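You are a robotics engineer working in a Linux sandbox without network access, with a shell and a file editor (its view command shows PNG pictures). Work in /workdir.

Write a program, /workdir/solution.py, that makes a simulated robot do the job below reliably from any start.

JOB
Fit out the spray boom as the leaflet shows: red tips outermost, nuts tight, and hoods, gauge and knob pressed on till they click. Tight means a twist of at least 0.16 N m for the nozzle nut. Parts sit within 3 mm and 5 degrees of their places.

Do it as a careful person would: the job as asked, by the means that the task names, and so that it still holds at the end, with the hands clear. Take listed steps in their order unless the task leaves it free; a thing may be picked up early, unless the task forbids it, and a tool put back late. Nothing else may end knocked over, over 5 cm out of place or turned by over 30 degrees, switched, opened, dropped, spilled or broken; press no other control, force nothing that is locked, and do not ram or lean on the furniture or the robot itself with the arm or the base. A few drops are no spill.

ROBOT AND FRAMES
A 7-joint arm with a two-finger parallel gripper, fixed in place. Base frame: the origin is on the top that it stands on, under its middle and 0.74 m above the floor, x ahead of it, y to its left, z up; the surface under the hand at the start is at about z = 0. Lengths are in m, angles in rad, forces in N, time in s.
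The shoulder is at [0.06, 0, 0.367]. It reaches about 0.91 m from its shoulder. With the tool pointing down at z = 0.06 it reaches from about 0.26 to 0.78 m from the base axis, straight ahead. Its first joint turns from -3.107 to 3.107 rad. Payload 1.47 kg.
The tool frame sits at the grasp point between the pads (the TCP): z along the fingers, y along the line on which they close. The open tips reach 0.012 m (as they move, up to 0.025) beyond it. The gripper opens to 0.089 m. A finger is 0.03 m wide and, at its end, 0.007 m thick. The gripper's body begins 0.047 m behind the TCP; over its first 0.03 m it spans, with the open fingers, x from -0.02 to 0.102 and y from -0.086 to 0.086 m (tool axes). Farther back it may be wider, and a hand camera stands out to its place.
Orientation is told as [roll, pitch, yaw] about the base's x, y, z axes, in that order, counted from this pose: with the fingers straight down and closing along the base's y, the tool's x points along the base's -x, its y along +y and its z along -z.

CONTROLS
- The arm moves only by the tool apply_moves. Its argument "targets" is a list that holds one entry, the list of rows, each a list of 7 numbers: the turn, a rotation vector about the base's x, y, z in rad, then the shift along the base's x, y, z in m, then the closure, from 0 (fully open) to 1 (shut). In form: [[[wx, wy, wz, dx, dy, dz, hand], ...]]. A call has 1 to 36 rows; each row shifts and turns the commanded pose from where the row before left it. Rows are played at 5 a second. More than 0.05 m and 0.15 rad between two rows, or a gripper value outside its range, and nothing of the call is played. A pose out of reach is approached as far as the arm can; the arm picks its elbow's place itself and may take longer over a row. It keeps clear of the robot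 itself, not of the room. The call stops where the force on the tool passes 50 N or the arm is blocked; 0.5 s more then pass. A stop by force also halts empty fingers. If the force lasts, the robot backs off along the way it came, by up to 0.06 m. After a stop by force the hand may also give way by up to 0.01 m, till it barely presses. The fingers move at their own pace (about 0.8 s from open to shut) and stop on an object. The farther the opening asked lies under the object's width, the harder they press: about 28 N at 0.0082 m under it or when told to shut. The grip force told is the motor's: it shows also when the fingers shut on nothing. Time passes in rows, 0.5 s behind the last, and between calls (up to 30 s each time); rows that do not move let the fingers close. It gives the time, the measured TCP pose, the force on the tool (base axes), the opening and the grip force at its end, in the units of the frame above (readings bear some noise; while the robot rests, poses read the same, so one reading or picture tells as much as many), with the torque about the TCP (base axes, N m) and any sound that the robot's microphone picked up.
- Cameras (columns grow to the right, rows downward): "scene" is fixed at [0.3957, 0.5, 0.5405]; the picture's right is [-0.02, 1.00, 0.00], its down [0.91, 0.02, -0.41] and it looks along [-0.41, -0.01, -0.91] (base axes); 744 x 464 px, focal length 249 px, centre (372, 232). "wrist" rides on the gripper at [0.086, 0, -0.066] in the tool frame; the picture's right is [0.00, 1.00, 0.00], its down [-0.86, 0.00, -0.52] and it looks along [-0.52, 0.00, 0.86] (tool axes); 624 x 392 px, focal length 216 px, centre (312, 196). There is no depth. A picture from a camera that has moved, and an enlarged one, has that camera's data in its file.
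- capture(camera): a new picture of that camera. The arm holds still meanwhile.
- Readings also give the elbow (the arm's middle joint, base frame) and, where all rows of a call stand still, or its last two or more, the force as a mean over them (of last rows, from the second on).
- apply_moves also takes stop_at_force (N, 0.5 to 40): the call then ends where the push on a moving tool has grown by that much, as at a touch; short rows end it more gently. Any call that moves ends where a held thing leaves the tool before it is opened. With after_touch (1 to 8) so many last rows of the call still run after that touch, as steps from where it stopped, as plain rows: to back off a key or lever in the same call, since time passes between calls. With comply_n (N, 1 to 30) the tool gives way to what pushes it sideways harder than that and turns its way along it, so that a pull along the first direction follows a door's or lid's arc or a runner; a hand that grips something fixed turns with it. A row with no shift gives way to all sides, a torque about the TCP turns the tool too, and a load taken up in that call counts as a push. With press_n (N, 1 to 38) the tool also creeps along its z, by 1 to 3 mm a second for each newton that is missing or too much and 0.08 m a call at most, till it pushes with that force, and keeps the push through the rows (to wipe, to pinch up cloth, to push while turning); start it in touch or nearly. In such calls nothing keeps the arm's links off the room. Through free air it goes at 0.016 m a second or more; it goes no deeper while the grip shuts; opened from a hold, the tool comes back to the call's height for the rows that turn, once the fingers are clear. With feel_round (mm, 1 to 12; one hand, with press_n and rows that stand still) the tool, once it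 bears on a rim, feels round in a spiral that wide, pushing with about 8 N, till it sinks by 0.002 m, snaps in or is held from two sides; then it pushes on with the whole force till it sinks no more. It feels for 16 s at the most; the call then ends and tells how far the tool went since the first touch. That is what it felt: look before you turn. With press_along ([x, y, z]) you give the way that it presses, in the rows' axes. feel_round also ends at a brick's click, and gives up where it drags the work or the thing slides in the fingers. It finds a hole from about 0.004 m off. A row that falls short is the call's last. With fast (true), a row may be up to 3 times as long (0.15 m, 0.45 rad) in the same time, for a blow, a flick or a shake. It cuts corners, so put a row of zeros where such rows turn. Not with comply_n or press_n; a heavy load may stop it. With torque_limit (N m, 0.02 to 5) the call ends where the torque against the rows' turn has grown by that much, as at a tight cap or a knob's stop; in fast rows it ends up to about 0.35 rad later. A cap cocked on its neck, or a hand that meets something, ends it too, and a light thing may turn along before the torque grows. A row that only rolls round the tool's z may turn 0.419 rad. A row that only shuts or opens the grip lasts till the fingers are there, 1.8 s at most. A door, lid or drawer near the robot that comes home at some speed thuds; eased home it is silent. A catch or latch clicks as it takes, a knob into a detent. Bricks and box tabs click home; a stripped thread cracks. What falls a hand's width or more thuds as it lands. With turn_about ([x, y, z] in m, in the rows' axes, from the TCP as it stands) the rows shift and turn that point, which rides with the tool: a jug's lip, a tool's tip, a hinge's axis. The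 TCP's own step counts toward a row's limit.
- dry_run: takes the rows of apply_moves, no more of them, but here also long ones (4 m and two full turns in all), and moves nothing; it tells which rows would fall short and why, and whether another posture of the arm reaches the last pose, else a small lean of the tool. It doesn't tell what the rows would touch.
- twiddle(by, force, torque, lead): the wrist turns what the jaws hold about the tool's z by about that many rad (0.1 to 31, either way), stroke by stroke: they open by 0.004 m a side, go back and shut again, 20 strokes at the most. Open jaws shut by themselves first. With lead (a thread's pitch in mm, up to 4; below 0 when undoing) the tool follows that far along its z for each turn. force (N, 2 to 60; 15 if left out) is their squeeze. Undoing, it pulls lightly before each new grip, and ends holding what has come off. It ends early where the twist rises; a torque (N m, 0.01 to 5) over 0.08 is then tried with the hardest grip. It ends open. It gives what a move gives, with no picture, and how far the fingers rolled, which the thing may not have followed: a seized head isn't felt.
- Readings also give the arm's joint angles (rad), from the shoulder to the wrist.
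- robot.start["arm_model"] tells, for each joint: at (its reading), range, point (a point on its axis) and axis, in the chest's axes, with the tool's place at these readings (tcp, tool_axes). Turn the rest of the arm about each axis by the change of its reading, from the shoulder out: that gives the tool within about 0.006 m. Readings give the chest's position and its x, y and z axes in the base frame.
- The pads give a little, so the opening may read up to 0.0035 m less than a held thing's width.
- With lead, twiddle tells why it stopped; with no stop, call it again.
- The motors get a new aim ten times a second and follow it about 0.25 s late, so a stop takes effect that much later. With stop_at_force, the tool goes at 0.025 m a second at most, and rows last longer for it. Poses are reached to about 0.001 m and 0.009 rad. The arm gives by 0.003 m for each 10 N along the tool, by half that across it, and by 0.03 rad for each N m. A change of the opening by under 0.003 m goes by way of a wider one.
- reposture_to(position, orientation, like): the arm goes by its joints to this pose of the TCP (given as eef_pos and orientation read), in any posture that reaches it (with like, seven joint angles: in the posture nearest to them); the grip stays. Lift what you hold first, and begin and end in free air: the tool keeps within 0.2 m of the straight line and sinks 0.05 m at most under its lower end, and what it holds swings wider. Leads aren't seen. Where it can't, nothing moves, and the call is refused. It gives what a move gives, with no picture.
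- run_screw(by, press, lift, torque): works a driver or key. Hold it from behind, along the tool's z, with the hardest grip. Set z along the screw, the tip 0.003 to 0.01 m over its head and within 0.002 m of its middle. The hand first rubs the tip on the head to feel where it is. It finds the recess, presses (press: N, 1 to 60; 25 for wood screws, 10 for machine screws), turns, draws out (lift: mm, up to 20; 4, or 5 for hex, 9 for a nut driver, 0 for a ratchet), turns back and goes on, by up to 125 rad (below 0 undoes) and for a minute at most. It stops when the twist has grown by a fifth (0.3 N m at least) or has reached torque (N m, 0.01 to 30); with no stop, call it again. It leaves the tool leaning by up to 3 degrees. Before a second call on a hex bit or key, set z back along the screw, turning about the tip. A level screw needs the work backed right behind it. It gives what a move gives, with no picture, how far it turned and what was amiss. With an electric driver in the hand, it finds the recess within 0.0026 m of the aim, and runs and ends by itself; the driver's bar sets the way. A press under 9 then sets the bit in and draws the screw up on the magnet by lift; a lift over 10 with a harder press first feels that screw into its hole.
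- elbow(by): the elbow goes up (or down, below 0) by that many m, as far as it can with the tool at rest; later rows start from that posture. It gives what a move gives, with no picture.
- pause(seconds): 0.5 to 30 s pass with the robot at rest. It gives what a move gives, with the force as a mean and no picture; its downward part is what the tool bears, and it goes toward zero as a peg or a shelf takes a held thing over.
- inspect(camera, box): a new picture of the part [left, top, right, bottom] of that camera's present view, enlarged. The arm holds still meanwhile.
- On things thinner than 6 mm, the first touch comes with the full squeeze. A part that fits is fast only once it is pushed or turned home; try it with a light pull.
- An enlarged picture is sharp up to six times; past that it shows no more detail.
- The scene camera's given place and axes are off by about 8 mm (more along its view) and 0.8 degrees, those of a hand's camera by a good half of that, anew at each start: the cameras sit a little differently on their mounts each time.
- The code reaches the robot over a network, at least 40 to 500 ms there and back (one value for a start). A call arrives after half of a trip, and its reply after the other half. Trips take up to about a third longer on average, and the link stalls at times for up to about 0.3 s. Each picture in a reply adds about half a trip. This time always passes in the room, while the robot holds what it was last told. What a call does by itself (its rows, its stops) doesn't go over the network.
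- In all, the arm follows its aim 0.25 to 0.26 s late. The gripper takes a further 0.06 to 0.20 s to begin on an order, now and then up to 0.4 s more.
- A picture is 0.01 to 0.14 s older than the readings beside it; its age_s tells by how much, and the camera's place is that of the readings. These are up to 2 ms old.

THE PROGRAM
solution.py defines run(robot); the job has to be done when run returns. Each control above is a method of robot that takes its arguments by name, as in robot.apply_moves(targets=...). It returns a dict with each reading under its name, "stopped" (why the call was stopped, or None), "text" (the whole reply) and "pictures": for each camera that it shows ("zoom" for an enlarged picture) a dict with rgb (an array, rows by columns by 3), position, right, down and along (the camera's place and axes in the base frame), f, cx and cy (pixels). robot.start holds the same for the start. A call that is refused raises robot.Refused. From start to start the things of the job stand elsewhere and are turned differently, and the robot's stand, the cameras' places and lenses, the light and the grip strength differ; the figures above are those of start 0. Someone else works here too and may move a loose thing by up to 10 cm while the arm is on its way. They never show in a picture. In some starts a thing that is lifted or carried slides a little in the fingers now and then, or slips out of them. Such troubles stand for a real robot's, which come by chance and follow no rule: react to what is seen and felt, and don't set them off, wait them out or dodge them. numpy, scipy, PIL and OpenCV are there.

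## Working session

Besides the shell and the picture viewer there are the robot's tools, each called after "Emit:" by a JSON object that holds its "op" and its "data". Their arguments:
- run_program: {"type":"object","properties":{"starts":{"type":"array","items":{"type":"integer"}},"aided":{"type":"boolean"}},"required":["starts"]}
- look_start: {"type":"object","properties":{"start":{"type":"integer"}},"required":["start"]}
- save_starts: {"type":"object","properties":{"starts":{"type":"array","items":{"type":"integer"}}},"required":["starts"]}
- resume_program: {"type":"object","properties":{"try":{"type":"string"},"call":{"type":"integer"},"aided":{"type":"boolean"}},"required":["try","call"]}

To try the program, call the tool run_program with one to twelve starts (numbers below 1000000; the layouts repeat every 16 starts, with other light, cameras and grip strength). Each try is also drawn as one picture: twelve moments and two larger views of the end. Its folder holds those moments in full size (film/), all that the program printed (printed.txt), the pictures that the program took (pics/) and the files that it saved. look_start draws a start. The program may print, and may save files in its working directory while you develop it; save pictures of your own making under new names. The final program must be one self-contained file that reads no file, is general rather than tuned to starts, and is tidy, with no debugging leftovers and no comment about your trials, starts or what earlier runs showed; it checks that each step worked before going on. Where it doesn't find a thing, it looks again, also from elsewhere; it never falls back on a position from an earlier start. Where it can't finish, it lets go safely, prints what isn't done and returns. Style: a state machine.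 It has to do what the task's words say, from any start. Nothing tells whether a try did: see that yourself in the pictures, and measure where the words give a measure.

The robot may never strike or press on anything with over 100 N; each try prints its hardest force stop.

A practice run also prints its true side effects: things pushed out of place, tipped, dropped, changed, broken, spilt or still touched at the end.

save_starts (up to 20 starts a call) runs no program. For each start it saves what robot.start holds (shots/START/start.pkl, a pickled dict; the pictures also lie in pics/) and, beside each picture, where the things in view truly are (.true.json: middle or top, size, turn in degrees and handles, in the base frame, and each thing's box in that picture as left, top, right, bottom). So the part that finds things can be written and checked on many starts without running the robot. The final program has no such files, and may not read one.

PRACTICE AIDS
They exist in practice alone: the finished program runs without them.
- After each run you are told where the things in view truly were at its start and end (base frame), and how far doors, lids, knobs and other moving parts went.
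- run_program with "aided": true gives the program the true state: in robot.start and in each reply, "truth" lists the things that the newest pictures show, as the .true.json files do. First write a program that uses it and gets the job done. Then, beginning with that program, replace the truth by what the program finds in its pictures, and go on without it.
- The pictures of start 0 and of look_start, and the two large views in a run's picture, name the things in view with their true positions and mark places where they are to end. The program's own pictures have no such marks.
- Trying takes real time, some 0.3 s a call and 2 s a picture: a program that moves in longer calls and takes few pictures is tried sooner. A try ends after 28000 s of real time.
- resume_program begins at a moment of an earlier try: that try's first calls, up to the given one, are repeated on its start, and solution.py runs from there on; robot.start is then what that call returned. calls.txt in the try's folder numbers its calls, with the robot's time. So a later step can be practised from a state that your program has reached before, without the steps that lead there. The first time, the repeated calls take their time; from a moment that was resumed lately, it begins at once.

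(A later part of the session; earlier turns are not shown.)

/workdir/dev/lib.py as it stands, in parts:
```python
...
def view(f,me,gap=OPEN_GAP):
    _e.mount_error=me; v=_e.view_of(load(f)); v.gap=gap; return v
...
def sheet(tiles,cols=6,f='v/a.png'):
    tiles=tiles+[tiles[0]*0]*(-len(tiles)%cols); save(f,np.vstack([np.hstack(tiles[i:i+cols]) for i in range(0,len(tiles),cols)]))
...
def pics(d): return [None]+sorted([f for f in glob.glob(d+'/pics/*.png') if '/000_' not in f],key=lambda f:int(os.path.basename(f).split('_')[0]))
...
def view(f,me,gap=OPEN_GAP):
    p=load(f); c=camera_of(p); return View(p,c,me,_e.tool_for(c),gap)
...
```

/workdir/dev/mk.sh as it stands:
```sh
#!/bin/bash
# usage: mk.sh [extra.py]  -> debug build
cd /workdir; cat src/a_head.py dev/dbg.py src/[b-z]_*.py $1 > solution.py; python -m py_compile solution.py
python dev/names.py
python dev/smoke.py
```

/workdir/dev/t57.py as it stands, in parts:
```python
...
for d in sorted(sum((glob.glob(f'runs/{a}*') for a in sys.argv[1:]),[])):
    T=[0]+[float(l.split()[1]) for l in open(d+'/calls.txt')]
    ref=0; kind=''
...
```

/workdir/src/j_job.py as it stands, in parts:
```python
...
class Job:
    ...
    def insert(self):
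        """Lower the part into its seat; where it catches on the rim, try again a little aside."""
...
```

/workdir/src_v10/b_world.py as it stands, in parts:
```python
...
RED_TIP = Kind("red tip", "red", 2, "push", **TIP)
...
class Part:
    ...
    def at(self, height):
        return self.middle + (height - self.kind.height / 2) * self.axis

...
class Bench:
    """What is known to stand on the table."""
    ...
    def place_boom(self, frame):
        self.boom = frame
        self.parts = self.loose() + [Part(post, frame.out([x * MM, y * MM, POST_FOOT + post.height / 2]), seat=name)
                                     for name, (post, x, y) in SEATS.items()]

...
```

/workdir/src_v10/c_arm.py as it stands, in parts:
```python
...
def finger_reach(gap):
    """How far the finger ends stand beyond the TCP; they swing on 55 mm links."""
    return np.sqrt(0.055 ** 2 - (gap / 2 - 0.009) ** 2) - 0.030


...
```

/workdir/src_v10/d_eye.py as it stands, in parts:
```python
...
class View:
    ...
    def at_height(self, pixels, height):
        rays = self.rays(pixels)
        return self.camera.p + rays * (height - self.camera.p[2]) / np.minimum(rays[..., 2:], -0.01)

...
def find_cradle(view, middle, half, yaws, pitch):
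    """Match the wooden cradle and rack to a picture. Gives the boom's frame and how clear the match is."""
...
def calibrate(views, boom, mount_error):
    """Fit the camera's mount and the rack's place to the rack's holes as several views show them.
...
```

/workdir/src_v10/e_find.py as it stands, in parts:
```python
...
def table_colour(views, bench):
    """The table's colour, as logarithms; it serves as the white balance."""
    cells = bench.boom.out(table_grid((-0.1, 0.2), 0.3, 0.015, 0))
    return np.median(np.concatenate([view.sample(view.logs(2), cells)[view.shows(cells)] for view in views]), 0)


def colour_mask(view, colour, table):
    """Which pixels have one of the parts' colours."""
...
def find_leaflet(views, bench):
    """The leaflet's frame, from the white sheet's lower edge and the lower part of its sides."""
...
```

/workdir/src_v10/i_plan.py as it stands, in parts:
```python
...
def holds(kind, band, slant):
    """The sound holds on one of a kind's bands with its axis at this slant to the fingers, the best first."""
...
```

```bash
cd /workdir; sed -n '1,95p' src/c_arm.py
```

```text
# ---------------------------------------------------------------- hand and arm

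OPEN_GAP = 0.0888
ROW_DIGITS = 4      # the robot rounds each row to so many decimals
FLIPPED = 2.3       # the fifth joint's angle when the wrist is flipped over
PAD_HALF_WIDTH = 0.015
HAND_BODY = boxes((-22, 22, -52, 52, -78, -47), (-28, 28, -52, 52, -90, -78), (-38, 38, -55, 52, -180, -90),
                  (-58, -30, -20, 20, -118, -77), (72, 109, -19, 19, -93, -56), (38, 80, -8, 8, -125, -85))


class Unable(Exception):
    """A step cannot be done the way it was tried."""


def finger_reach(gap):
    """How far the finger ends stand beyond the TCP; they swing on 55 mm links."""
    return np.sqrt(0.055 ** 2 - (gap / 2 - 0.009) ** 2) - 0.030


def finger_boxes(gap):
    """Both fingers in the tool frame: two ends, two middles, then the knuckles."""
    y, z = gap / 2 / MM, finger_reach(gap) / MM
    outline = [(15.5, 0, 7, 0, 15), (16, 0, 13, 15, 37), (19, 2, 23, 37, 72), (13, 23, 37, 50, 72), (7, 20, 47, 60, 90)]
    return boxes(*[(-x, x, side * (y + y0), side * (y + y1), z - z0, z - z1)
                   for x, y0, y1, z0, z1 in outline for side in (-1, 1)])


class Kinematics:
    """Forward and inverse kinematics from the model that the robot reports."""

    def __init__(self, start):
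        model = start["arm_model"]
        chest = np.array(start["chest position"])
        self.at = np.array(model["at"])
        self.low, self.high = np.array(model["range"]).T
        self.points = np.array(model["point"]) + chest
        self.axes = unit(np.array(model["axis"]))
        self.tcp = np.array(model["tcp"]) + chest
        self.tool = tool_axes(start["orientation"])

    def forward(self, q):
        """Tool positions, tool axes, joint points and joint axes for rows of joint angles."""
        turned, shift = np.tile(np.eye(3), (len(q), 1, 1)), np.zeros((len(q), 3))
        points, axes = [], []
        for j in range(7):
            points.append(turned @ self.points[j] + shift)
            axes.append(turned @ self.axes[j])
            turned = turned @ Rot.from_rotvec(np.outer(q[:, j] - self.at[j], self.axes[j])).as_matrix()
            shift = points[-1] - turned @ self.points[j]
        return turned @ self.tcp + shift, turned @ self.tool, np.stack(points, 1), np.stack(axes, 1)

    def solve(self, poses, seeds):
        """Joint angles for tool poses, near the seeds, and which of the poses they reach."""
        p, R = np.array([pose.p for pose in poses]), np.array([pose.R for pose in poses])
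        q = seeds + np.zeros((len(poses), 7))
        flipped = abs(q[:, 4:5]) > 2
        for step in range(24):
            tcp, tool, points, axes = self.forward(q)
            miss = np.hstack([p - tcp, 0.3 * Rot.from_matrix(R @ tool.transpose(0, 2, 1)).as_rotvec()])
            Jt = np.concatenate([np.cross(axes, tcp[:, None] - points), 0.3 * axes], 2)
            J = Jt.transpose(0, 2, 1)
            easing = np.where(flipped, (np.sign(q) * FLIPPED - q) * [0, 0, 0, 0, 1.5, 0, 0], -q * [0, 0, 0.5, 0, 0.1, 0, 0])
            easing[:, 6] = 3 * (np.clip(wrap(q[:, 6]), -2.75, 2.75) - wrap(q[:, 6]))
            easing *= step < 16
            rest = miss[..., None] - J @ easing[..., None]
            change = easing + (Jt @ np.linalg.solve(J @ Jt + 1e-4 * np.eye(6), rest))[..., 0]
            q += change / np.maximum(1, abs(change).max(1, keepdims=True) / 0.4)
        return q, np.linalg.norm(miss, axis=1) < 0.001

    def within_limits(self, q):
        margin = np.array([0.4, 0.1, 0.1, 0.06, 0.1, 0.1, 0.15])
        stretched, elbow_at_mast = q[:, 3] < 0.62, (q[:, 0] < -0.9) & (q[:, 1] < -0.57)
        cramped = q[:, 3] + 0.13 * np.minimum(q[:, 4], 1.5) > 3.155     # the wrist sticks out toward the shoulder
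        return ((q > self.low + margin) & (q < self.high - margin)).all(1) & ~(stretched | elbow_at_mast | cramped)

    def postures(self, poses):
        """Pairs of a pose and elbow-up joint angles for it. Near the base the wrist may also be flipped over."""
        seeded = []
        for pose in poses:
            wrist = pose.p - 0.247 * pose.R[:, 2] - self.points[0]
            bearing, out = np.arctan2(wrist[1], wrist[0]), np.hypot(*wrist[:2])
            yaw = np.arctan2(pose.R[1, 0] + pose.R[0, 1], pose.R[0, 0] - pose.R[1, 1])
            shoulder, elbow = (np.interp(out, [0.15, 0.35, 0.75], angles) for angles in ([0, 0.1, 1.2], [2.9, 2.6, 1]))
            seeded.append((pose, [bearing, shoulder, 0, elbow, 0, np.pi - shoulder - elbow, bearing - yaw]))
            for side in (-1, 1) if out < 0.28 else ():
                seeded.append((pose, [bearing - 1.4 * side, 0.5, 1.7 * side, 2.7, FLIPPED * side, -0.6,
                                      bearing - yaw + FLIPPED * side]))
        if not seeded:
            return []
        poses, seeds = zip(*seeded)
        q, reached = self.solve(poses, np.array(seeds))
        q[:, 6] = wrap(q[:, 6])
        return list(compress(zip(poses, q), reached & self.within_limits(q)))
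```

```bash
cd /workdir; export OMP_NUM_THREADS=1 OPENBLAS_NUM_THREADS=1; cat > dev/t67.py <<'E'
from lib import *
import lib
lib.DEBUG=lambda *a:None
d='runs/052_start3065'
P=pics(d)[1:]
calls=[l.split() for l in open(d+'/calls.txt') if 'capture' in l or 'inspect' in l]
n=[i for i,f in enumerate(P) if 'zoom' in f][0]
V=[view(f,np.zeros(6)) for f in P[:n]]
frame,c=find_cradle(V[0],(0.395,0.071),0.07,np.radians(-45+np.arange(-6,7)),0.003)
me,frame,ag=calibrate(V[:5],frame,np.zeros(6)); me,frame,ag=calibrate(V,frame,me)
B=Bench(); B.place_boom(frame); T=table_colour(V[:5],B); B.leaflet=find_leaflet(V[5:7],B)
tiles=[]
for f,c in zip(P,calls):
    if int(c[0])<311: continue
    v=view(f,me); m=colour_mask(v,'red',T).astype('u1')
    N,L,S,C=cv2.connectedComponentsWithStats(m)
    pts=[v.at_height(C[i],0.009)[:2].round(3).tolist() for i in range(1,N) if S[i,4]>(200 if 'zoom' in f else 25)]
    print(c[0],c[1],c[3],[p for p in pts if 0.4<p[0]<0.9 and 0.1<p[1]<0.8][:3])
    if 'zoom' in f: tiles.append(cv2.putText(cv2.resize(v.rgb,(312,196)),c[0],(2,15),0,.5,(255,255,0)))
sheet(tiles,4)
E
python dev/t67.py
```

```text
313 432.4 inspect [[0.46, 0.2]]
314 432.6 capture [[0.459, 0.201]]
323 447.0 inspect []
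326 449.4 inspect [[0.466, 0.225]]
329 453.5 capture [[0.472, 0.236]]
332 455.7 capture [[0.476, 0.242]]
333 456.0 inspect [[0.476, 0.243]]
337 460.0 inspect [[0.484, 0.254]]
345 483.3 inspect []
346 483.5 capture [[0.527, 0.316]]
349 486.2 capture [[0.532, 0.323]]
350 486.5 inspect []
353 489.4 inspect []
357 498.7 capture [[0.555, 0.357]]
358 499.0 inspect [[0.55, 0.352]]
361 502.1 inspect []
364 509.9 capture [[0.576, 0.387]]
365 510.3 inspect [[0.572, 0.384]]
369 514.0 inspect []
373 522.7 capture [[0.599, 0.421]]
374 523.0 inspect [[0.593, 0.416]]
377 525.9 inspect []
380 533.8 capture [[0.619, 0.451]]
381 534.1 inspect [[0.616, 0.449]]
384 537.5 inspect []
387 545.5 capture [[0.641, 0.482]]
388 545.8 inspect [[0.636, 0.478]]
391 548.7 inspect [[0.644, 0.489]]
394 556.3 capture [[0.66, 0.511]]
395 556.6 inspect [[0.657, 0.509]]
398 560.0 inspect [[0.662, 0.52]]
401 566.5 capture [[0.679, 0.538]]
404 568.9 capture [[0.684, 0.544]]
405 569.2 inspect [[0.684, 0.545]]
409 573.1 inspect [[0.691, 0.555]]
414 588.1 inspect []
415 588.3 capture [[0.72, 0.597]]
418 590.6 capture [[0.724, 0.603]]
419 590.9 inspect []
422 593.3 inspect []
425 599.3 capture [[0.739, 0.626]]
428 601.4 capture [[0.743, 0.632]]
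429 601.7 inspect [[0.744, 0.633]]
432 604.0 inspect [[0.749, 0.638]]
```

View /workdir/v/a.png

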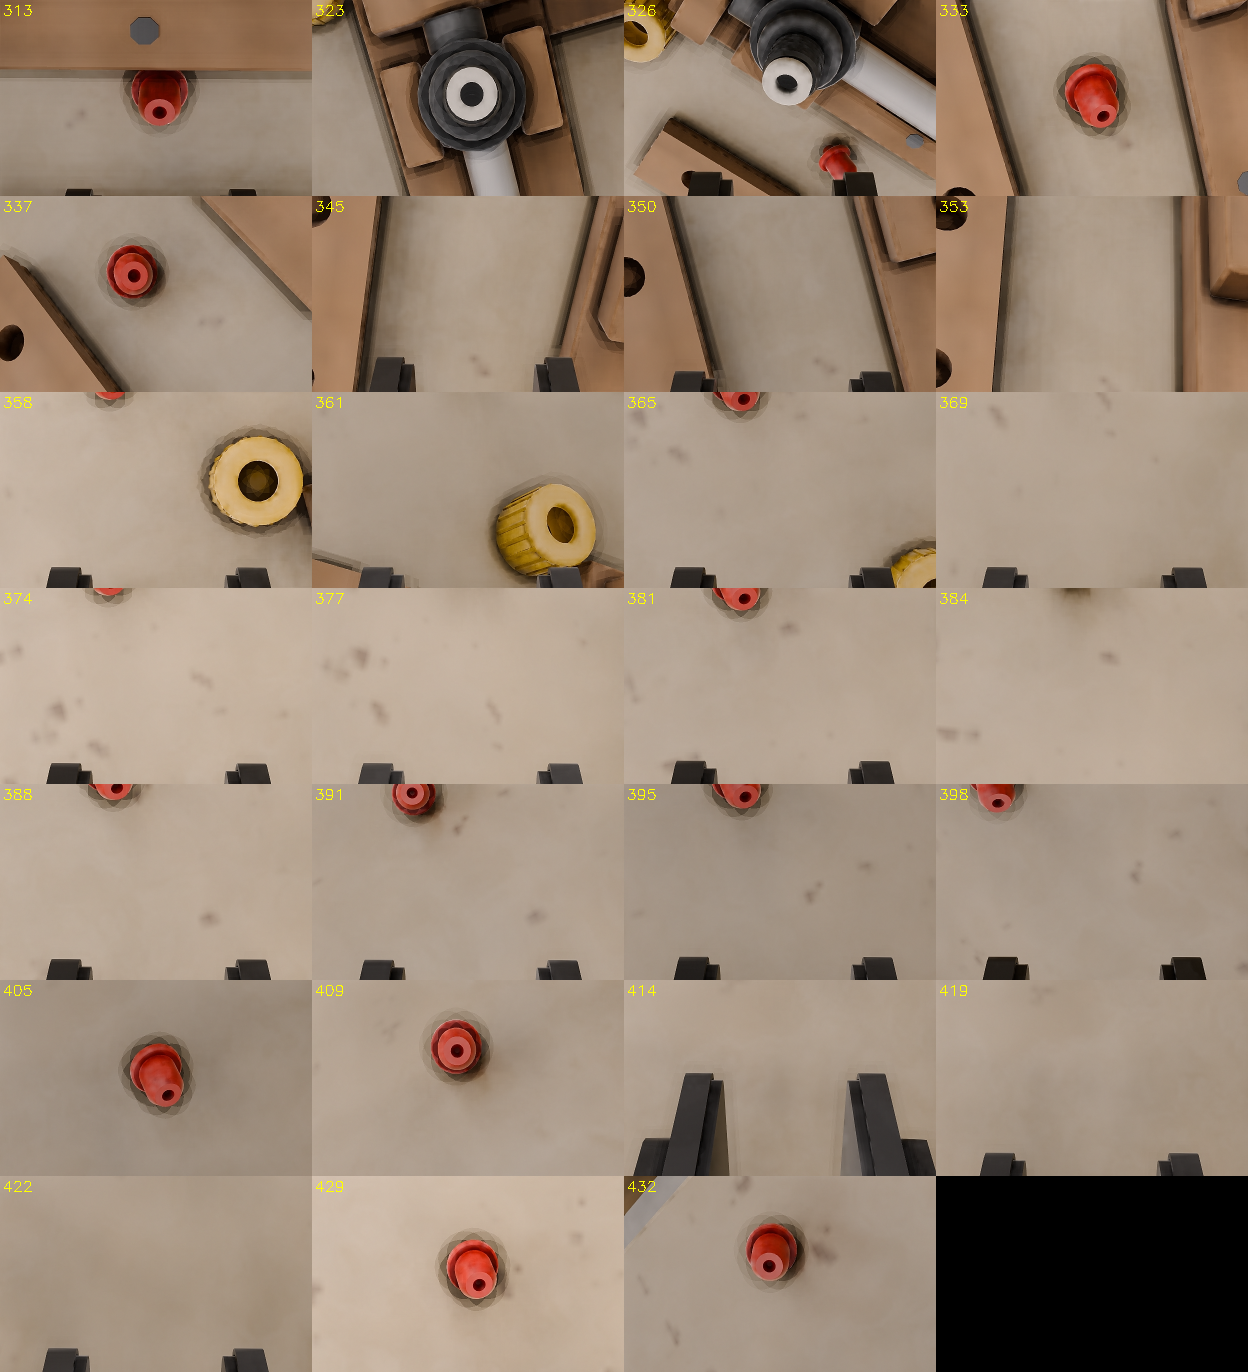

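```bash
cd /workdir; for f in runs/*/log.txt; do awk -v f=$f '/PLAN .* tip .*tilt (3[5-9]|4[0-9])->/{p=$0; n=0; next} p&&/(changed|== pick|TROUBLE)/{print f, substr(p,1,110), "=>", $3,$4,$5; p=""}' $f; done | sed 's/runs.//; s/.log.txt//' | cut -c1-170; echo; for f in runs/*/log.txt; do n=$(grep -c '!! forget' $f); [ $n -ge 4 ] && echo $f $n $(grep '!! forget' $f | awk '{print $5}' | sort | uniq -c | tr -s ' \n' ' '); done; cat dev/mkres.py dev/x_res.py | cut -c1-200 | head -60; cat dev/x_drop.py
```

```text
025_start134 [514 950] PLAN blue tip -> nozzle 2 tilt 43->0 slant -12 foot [-8.5  0.  12. ] hc 1.57 lean 35 play 6 cost 3.4 => == pick 
027_start208 [395 510] PLAN blue tip -> nozzle 3 tilt 41->0 slant -12 foot [2.5 0.  9.5] hc 0.62 lean 29 play 12 cost 1.78 => !! changed blue
027_start210 [455 699] PLAN blue tip -> nozzle 3 tilt 41->0 slant -36 foot [18.2  0.   8.9] hc 1.35 lean 5 play 12 cost 0.3 => !! changed blue
027_start210 [468 742] PLAN blue tip -> nozzle 3 tilt 42->0 slant 24 foot [-19.    0.   11.2] hc 1.70 lean 35 play 6 cost 5 => == pick 
027_start215 [300 423] PLAN red tip -> nozzle 1 tilt 41->0 slant -12 foot [2.5 0.  9.5] hc 0.62 lean 29 play 12 cost 1.54 => !! changed red
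027_start215 [325 484] PLAN red tip -> nozzle 1 tilt 44->0 slant -36 foot [ 7.2  0.  11.4] hc 1.53 lean 14 play 12 cost 2.2 => == pick 
034_start2070 [360 451] PLAN red tip -> nozzle 1 tilt 42->0 slant -30 foot [ 6.1  0.  12.1] hc 1.49 lean 22 play 12 cost 2.8 => == pick 
034_start2070 [472 617] PLAN blue tip -> nozzle 2 tilt 43->0 slant -18 foot [ 3.8  0.  10.2] hc 0.82 lean 25 play 12 cost 1. => !! changed blue
034_start2070 [544 717] PLAN blue tip -> nozzle 2 tilt 42->0 slant -30 foot [ 6.1  0.  10.1] hc 1.03 lean 12 play 12 cost 0. => !! changed blue
034_start2072 [417 626] PLAN red tip -> nozzle 4 tilt 42->0 slant 0 foot [-14.    0.   13.8] hc 2.06 lean 42 play 12 cost 2. => == pick 
034_start2079 [552 858] PLAN blue tip -> nozzle 3 tilt 42->0 slant 18 foot [-3.8  0.  11.7] hc 1.14 lean 24 play 12 cost 2.4 => == pick 
042_start3020 [105 695] PLAN blue tip -> nozzle 2 tilt 42->0 slant -42 foot [22.2  0.  10.1] hc 2.00 lean 12 play 12 cost 2. => == pick 
042_start3020 [131 757] PLAN blue tip -> nozzle 2 tilt 42->0 slant 0 foot [-14.    0.   13.8] hc 2.06 lean 42 play 6 cost 3. => == pick 
051_start3049 [341 517] PLAN red tip -> [ 0.226  -0.3959  0.01  ] tilt 42->0 slant -6 foot [12.   0.   5.1] hc 1.28 lean 6 p => == pick 
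051_start3049 [373 591] PLAN red tip -> nozzle 1 tilt 42->0 slant -24 foot [ 5.   0.  10.2] hc 0.92 lean 18 play 12 cost 0.7 => == pick 

runs/025_start128/log.txt 4 1 gauge 1 nut 2 strainer
runs/025_start140/log.txt 4 4 strainer
runs/027_start208/log.txt 9 6 blue 2 gauge 1 hood
runs/027_start211/log.txt 6 6 nut
runs/034_start2070/log.txt 5 4 blue 1 strainer
runs/034_start2079/log.txt 4 1 blue 1 nut 1 red 1 strainer
# usage: mkres.py start  -> debug build that can be resumed (edit _FITTED in x_res.py)
import sys,pickle,base64,os
s=pickle.load(open(f'/workdir/shots/{sys.argv[1]}/start.pkl','rb'))
for p in s['pictures'].values(): p['rgb']=None
open('/tmp/x.py','w').write(open('/workdir/dev/x_res.py').read()+f'''

def run(robot):
    import base64,pickle
    s=pickle.loads(base64.b64decode({base64.b64encode(pickle.dumps(s))!r}))
    R=DEBUG_ROBOT(robot); now=R.start; R.start=s
    s["pictures"]["scene"]=R.capture(camera="scene")["pictures"]["scene"]
    j=Job(R); j.arm.note(now); j.arm.aim=j.arm.pose; j.arm.asked_gap=OPEN_GAP
    j.run()
''')
os.system('/workdir/dev/mk.sh /tmp/x.py')


_FITTED = [(STRAINER, s) for s in NOZZLE_SEATS] + [(RED_TIP, "nozzle 1"), (RED_TIP, "nozzle 4"), (BLUE_TIP, "nozzle 3")]
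for _k, _s in _FITTED:
    _k.count -= 1
_place = Bench.place_boom
def _place_boom(self, frame):
    _place(self, frame)
    for k, s in _FITTED:
        self.parts.append(Part(k, self.seat(s, k.home + k.height / 2), seat=s))
Bench.place_boom = _place_boom
_choose0 = Job.choose
def _choose(self):
    self.done |= set(_FITTED)
    return self.finish if len(self.done) > len(_FITTED) else _choose0(self)
Job.choose = _choose


class DropJob(Job):
    """practice harness: lets the first part of each kind go in mid-air, to exercise the recovery"""
    dropped=None
    def carry(self):
        if self.dropped is None:
            self.dropped=[]; self.rng=np.random.default_rng(int(self.scene['rgb'].sum()))
        if self.goal.seat and self.dropped.count(self.kind)<DROPS.get(self.kind,0) and getattr(self,'step_dropped',-1)!=len(self.done):
            self.dropped.append(self.kind); self.step_dropped=len(self.done); u=self.rng.random()
            if u>.75: Job.carry(self)
            elif u>.3:
                s=self.planner.stance(self.goal,self.hold.squared())
                route=self.pilot.route((self.arm.pose,self.arm.joints),(s.pose.shifted(sum(s.way)),s.joints),hand_points(self.arm.gap,self.hold.part))
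                qs=[self.arm.joints]+[q for _,q in route]; i=int(np.argmax([abs(b-a).max() for a,b in zip(qs,qs[1:])]))
                for stop in route[:i]: self.pilot.swing(*stop,self.arm.joints)
                q=qs[i]+self.rng.uniform(.1,.9)*(qs[i+1]-qs[i]); (t,),(R,),_,_=self.pilot.kinematics.forward(q[None]); self.pilot.swing(Pose(t,R),q,self.arm.joints)
            DEBUG('TESTDROP',self.kind.name,self.bench.boom.into(self.arm.pose.p))
            self.arm.let_go(self.arm.gap+.008); self.arm.grip(self.hold.width-self.hold.slack-SQUEEZE)
            raise Unable('test drop')
        return Job.carry(self)
    def choose(self):
        if self.attempts>=9 and self.kind and not self.arm.holding:
            seat=self.open_seats(self.kind)[-1]; DEBUG_PRINT('GIVE UP',self.kind.name)
            self.done|={s for s in STEPS if s[1]==seat}; self.attempts=0
        return Job.choose(self)
    def inspect(self): return self.finish

DROPS={STRAINER:1,RED_TIP:1,BLUE_TIP:1,NUT:3,HOOD:1,GAUGE:1,KNOB:1}
def run(robot):
    global print
    import builtins; _print=builtins.print
    print=lambda *a,**k: _print(*a,**k) if k or any(w in str(a) for w in ('GIVE','Not done','fitted')) else None
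    DropJob(DEBUG_ROBOT(robot)).run()
```

```bash
cd /workdir; for r in 027_start208 027_start210 027_start215 034_start2070 027_start211 034_start2072 034_start2079; do echo "## $r"; grep -E '!! (forget|changed)|PLAN .*tilt (4.|9.)->|TESTDROP (red|blue|nut)' runs/$r/log.txt | grep -E 'tip|nut' | sed -E 's/ +/ /g; s/foot.*//' | cut -c1-70 | head -22 | tr '\n' ';'; echo; done
```

```text
## 027_start208
[311 397] TESTDROP red tip [-0.0056 -0.212 0.1333];[381 494] TESTDROP blue tip [-0.0588 0.183 0.084 ];[395 510] PLAN blue tip -> nozzle 3 tilt 41->0 slant -12 ;[401 545] !! changed blue tip False;[408 551] !! forget blue tip [0.275 0.478 0.024];[411 561] !! forget blue tip [0.261 0.611 0.01 ];[444 609] !! forget blue tip [0.256 0.652 0.01 ];[468 635] !! forget blue tip [0.233 0.851 0.012];[471 641] !! forget blue tip [0.231 0.881 0.01 ];[478 646] !! forget blue tip [0.227 0.917 0.01 ];[590 782] TESTDROP nut [-0.1401 0.4029 0.0926];[658 944] TESTDROP nut [-0.1398 0.4029 0.0803];
## 027_start210
[281 422] TESTDROP red tip [ 0.1115 -0.246 0.1259];[434 666] TESTDROP blue tip [-0.2131 -0.0315 0.0835];[455 699] PLAN blue tip -> nozzle 3 tilt 41->0 slant -36 ;[461 732] !! changed blue tip False;[468 742] PLAN blue tip -> nozzle 3 tilt 42->0 slant 24 ;[572 918] TESTDROP nut [-0.1705 0.27 0.0995];[647 1120] TESTDROP nut [ 0.0649 -0.3096 0.1296];
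## 027_start215
[286 406] TESTDROP red tip [-0.0249 -0.1688 0.1145];[300 423] PLAN red tip -> nozzle 1 tilt 41->0 slant -12 ;[306 460] !! changed red tip False;[325 484] PLAN red tip -> nozzle 1 tilt 44->0 slant -36 ;[406 634] TESTDROP blue tip [-0.0582 -0.2124 0.0829];[537 857] TESTDROP nut [-0.0287 -0.0587 0.1363];[547 869] !! forget nut [ 0.31 -0.28 0.068];[564 890] PLAN nut -> nozzle 3 tilt 90->0 slant -42 ;[612 1085] TESTDROP nut [-0.0247 0.2694 0.1349];[626 1101] PLAN nut -> nozzle 4 tilt 90->0 slant 78 ;
## 034_start2070
[335 426] TESTDROP red tip [-0.1176 -0.0063 0.0979];[360 451] PLAN red tip -> nozzle 1 tilt 42->0 slant -30 ;[458 604] TESTDROP blue tip [ 0.0206 -0.3559 0.0828];[472 617] PLAN blue tip -> nozzle 2 tilt 43->0 slant -18 ;[478 636] !! changed blue tip False;[481 640] !! forget blue tip [ 0.099 -0.377 0.011];[488 648] !! forget blue tip [ 0.019 -0.395 0.01 ];[532 703] !! forget blue tip [-0.173 -0.435 0.01 ];[544 717] PLAN blue tip -> nozzle 2 tilt 42->0 slant -30 ;[552 732] !! changed blue tip False;[555 735] !! forget blue tip [-0.224 -0.446 0.009];[829 1055] TESTDROP nut [-0.0029 0.2062 0.1497];[869 1186] TESTDROP nut [0.0019 0.0713 0.1485];[909 1330] TESTDROP nut [-0.0181 -0.2714 0.1158];
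## 027_start211
[368 657] TESTDROP red tip [-0.0947 -0.2676 0.0815];[502 901] TESTDROP blue tip [-0.0522 -0.2464 0.0841];[608 1070] TESTDROP nut [-0.2577 0.2333 0.0811];[663 1222] !! changed nut False;[684 1250] TESTDROP nut [-0.0045 0.1062 0.1489];[694 1263] !! forget nut [0.481 0.085 0.068];[752 1411] PLAN nut -> nozzle 3 tilt 90->0 slant -60 ;[1050 2181] !! forget nut [0.419 0.12 0.011];[1078 2263] !! forget nut [0.416 0.123 0.011];[1133 2381] !! forget nut [0.304 0.248 0.011];[1154 2436] !! forget nut [0.303 0.244 0.011];[1194 2527] !! forget nut [0.354 0.285 0.011];
## 034_start2072
[417 626] PLAN red tip -> nozzle 4 tilt 42->0 slant 0 ;[432 676] TESTDROP red tip [-0.0167 0.1062 0.1427];[572 896] TESTDROP blue tip [-0.0411 -0.2895 0.0952];[714 1088] TESTDROP nut [-0.0526 0.3447 0.103 ];[763 1180] PLAN nut -> nozzle 4 tilt 90->0 slant 60 ;[823 1379] TESTDROP nut [ 0.0003 -0.2102 0.1489];[866 1525] TESTDROP nut [-0.0457 0.2898 0.0815];
## 034_start2079
[324 458] TESTDROP red tip [-0.0728 -0.1507 0.0837];[429 662] !! forget red tip [ 0.283 -0.184 0.077];[494 769] TESTDROP blue tip [-0.0133 -0.3578 0.0945];[508 788] !! forget blue tip [ 0.191 -0.252 0.01 ];[552 858] PLAN blue tip -> nozzle 3 tilt 42->0 slant 18 ;[622 981] TESTDROP nut [0.0102 0.2853 0.1402];[645 1010] PLAN nut -> nozzle 4 tilt 90->0 slant -54 ;[700 1210] TESTDROP nut [ 0.1385 -0.2956 0.0803];[775 1400] TESTDROP nut [-0.0143 0.0835 0.1568];[785 1413] !! forget nut [0.481 0.014 0.068];[807 1441] PLAN nut -> nozzle 3 tilt 90->0 slant -60 ;
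```

```bash
cd /workdir; export OMP_NUM_THREADS=1 OPENBLAS_NUM_THREADS=1; cat > /tmp/t.py <<'E'
import sys; sys.path.insert(0,'/workdir/dev')
from lib import *
for s in (18,24,30,36,39,42,45,48):
    print(s,[((h.part.at(0.01225)-[0,0,finger_reach(h.width)])[[0,2]].round(4)*1e3,round(h.cost,2)) for h in holds(RED_TIP,0,np.radians(s))][:7])
E
python /tmp/t.py | sed 's/array//g; s/np.float64//g; s/  */ /g'; sed -n 1,58p src/a_head.py; dev/lg.sh 051_start3049 341 400 'plan |==' | head -40
```

```text
18 [(([ 0. , -1.5]), (0.82)), (([ 6. , -1.5]), (1.06)), (([-6. , -1.5]), (1.06)), (([ 0., -0.]), (1.14)), (([-11., -2.]), (1.16)), (([11. , -1.5]), (1.26)), (([-14., -3.]), (1.32))]
24 [(([-0., -1.]), (0.92)), (([ 6., -1.]), (1.16)), (([-6., -1.]), (1.16)), (([-0. , 0.5]), (1.25)), (([-11. , -1.5]), (1.25)), (([11., -1.]), (1.36)), (([-14., -2.]), (1.38))]
30 [(([-0. , -0.5]), (1.03)), (([-11. , -1.5]), (1.24)), (([-0. , 0.5]), (1.26)), (([ 6. , -0.5]), (1.27)), (([-6. , -0.5]), (1.27)), (([-14. , -1.5]), (1.41)), (([11. , -0.5]), (1.47))]
36 [(([-0. , 0.5]), (1.28)), (([-11., -1.]), (1.35)), (([-0., 1.]), (1.4)), (([-14. , -1.5]), (1.43)), (([6. , 0.5]), (1.52)), (([-6. , 0.5]), (1.52)), (([-0. , 1.5]), (1.53))]
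39 [(([-0. , 0.5]), (1.29)), (([-0., 1.]), (1.42)), (([-14. , -1.5]), (1.44)), (([-11. , -0.5]), (1.47)), (([6. , 0.5]), (1.53)), (([-6. , 0.5]), (1.53)), (([-0. , 1.5]), (1.55))]
42 [(([0., 1.]), (1.44)), (([-14. , -1.5]), (1.45)), (([-11. , -0.5]), (1.47)), (([6., 1.]), (1.68)), (([-6., 1.]), (1.68)), (([-14., 0.]), (1.73)), (([-11. , 0.5]), (1.74))]
45 [(([-14., -1.]), (1.45)), (([-11. , -0.5]), (1.47)), (([-14., 0.]), (1.74)), (([-11. , 0.5]), (1.76)), (([-11., 1.]), (1.9)), (([-14., 1.]), (2.02))]
48 [(([-14., -1.]), (1.46)), (([-11., 0.]), (1.63)), (([-14., 0.]), (1.75)), (([-11. , 0.5]), (1.77)), (([-11., 1.]), (1.93)), (([-14., 1.]), (2.05))]
"""Fit out the spray boom: strainers, tips, nuts, hoods, gauge and knob, in the leaflet's order.

The hand camera is calibrated on the holes of the parts rack, the bench is surveyed, and each part
then runs through a state machine: choose, examine, pick, carry, fit, check.
"""
from dataclasses import dataclass, field, replace
from functools import cache, partial
from heapq import heappop, heappush
from itertools import compress, islice, product

import cv2
import numpy as np
from scipy.optimize import least_squares
from scipy.spatial.transform import Rotation as Rot

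MM = 0.001
UP = np.array([0.0, 0.0, 1.0])
TOOL_DOWN = np.diag([-1.0, 1.0, -1.0])


# ---------------------------------------------------------------- geometry

def unit(v):
    return v / np.linalg.norm(v, axis=-1, keepdims=True)


def wrap(angle):
    return (angle + np.pi) % (2 * np.pi) - np.pi


def level(bearing):
    return np.array([np.cos(bearing), np.sin(bearing), 0.0])


def turn(axis, angle):
    return Rot.from_rotvec(np.asarray(axis, float) * angle).as_matrix()


def angle_between(a, b):
    return np.arccos(np.clip(a @ b, -1, 1))


def across(axis):
    """Two unit vectors square to the axis and to each other; the first is level."""
    first = np.cross(UP, axis)
    first = unit(first) if np.linalg.norm(first) > 1e-6 else np.array([1.0, 0.0, 0.0])
    return first, np.cross(axis, first)


def tool_axes(orientation):
    return Rot.from_euler("xyz", orientation).as_matrix() @ TOOL_DOWN


def orientation_of(axes):
    """Roll, pitch and yaw for a tool's axes."""
    R = axes @ TOOL_DOWN
    yaw = np.arctan2(R[1, 0], R[0, 0])
    R = turn(UP, -yaw) @ R
341 fit red tip 2 [ 0.2078 -0.0545 0.01 ] 0.3185 
341 fit red tip 2 [ 0.2062 -0.0546 0.0094] 0.6514 
341 fit red tip 2 [ 0.2059 -0.0548 0.0094] 0.6699 
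341 PLAN red tip -> [ 0.226 -0.3959 0.01 ] tilt 42->0 slant -6 foot [12. 0. 5.1] hc 1.28 lean 6 play 12 cost 2.30
341 !! relocate red tip 42 0
351 fit red tip 1 [ 0.206 -0.0542 0.0094] 0.7595 
353 pick miss [-0.4556 0.2852 0.1684]
354 gap 0.0182 0.0226 [-0.3556 0.0852 0.1684]
357 refused [ 0.445 -0.002 -1.143 2.889 -2.211 -0.356 2.314] [-0.3644 0.1967 -0.5714 2.61 -1.1049 0.0819 1.1588] it found no way there; nothing moved
366 STEP red tip ['nozzle 1'] 6
373 fit red tip 2 [ 0.225 -0.393 0.01 ] 0.36 
373 fit red tip 2 [ 0.2258 -0.3938 0.0094] 0.7158 
373 PLAN red tip -> nozzle 1 tilt 42->0 slant -24 foot [ 5. 0. 10.2] hc 0.92 lean 18 play 12 cost 0.79
378 fit red tip 1 [ 0.2257 -0.3938 0.0094] 0.7724 
382 pick miss [-0.4199 -0.2982 0.4418]
383 gap 0.0116 0.012 [0.0801 0.4018 0.5418]
390 in hand [-0.2183 0.0131 -0.0075] 0.724 
391 foot 0.079 0.0795 [-0.2974 0.0661] [-0.2, -0.5, 0.7]
392 foot 0.075 0.0749 [0.5026 0.6661] [-0.6, -0.5, -0.1]
393 foot 0.0685 0.0683 [ 0.0026 -0.2339] [-0.6, -0.7, -0.2]
394 foot 0.0647 0.0675 [ 0.3026 -0.2339] [0.8, 0.4, 1.3]
397 fit red tip 1 [ 0.2467 -0.0779 0.0767] 0.7867 
397 judge [-0.7001 0.1192 -5.2799] 0.1231
```

Emit:
{"op": "save_starts", "data": {"starts": [3065]}}

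```text
shots/3065: start.pkl, pics/000_scene.true.json, pics/000_wrist.true.json
```

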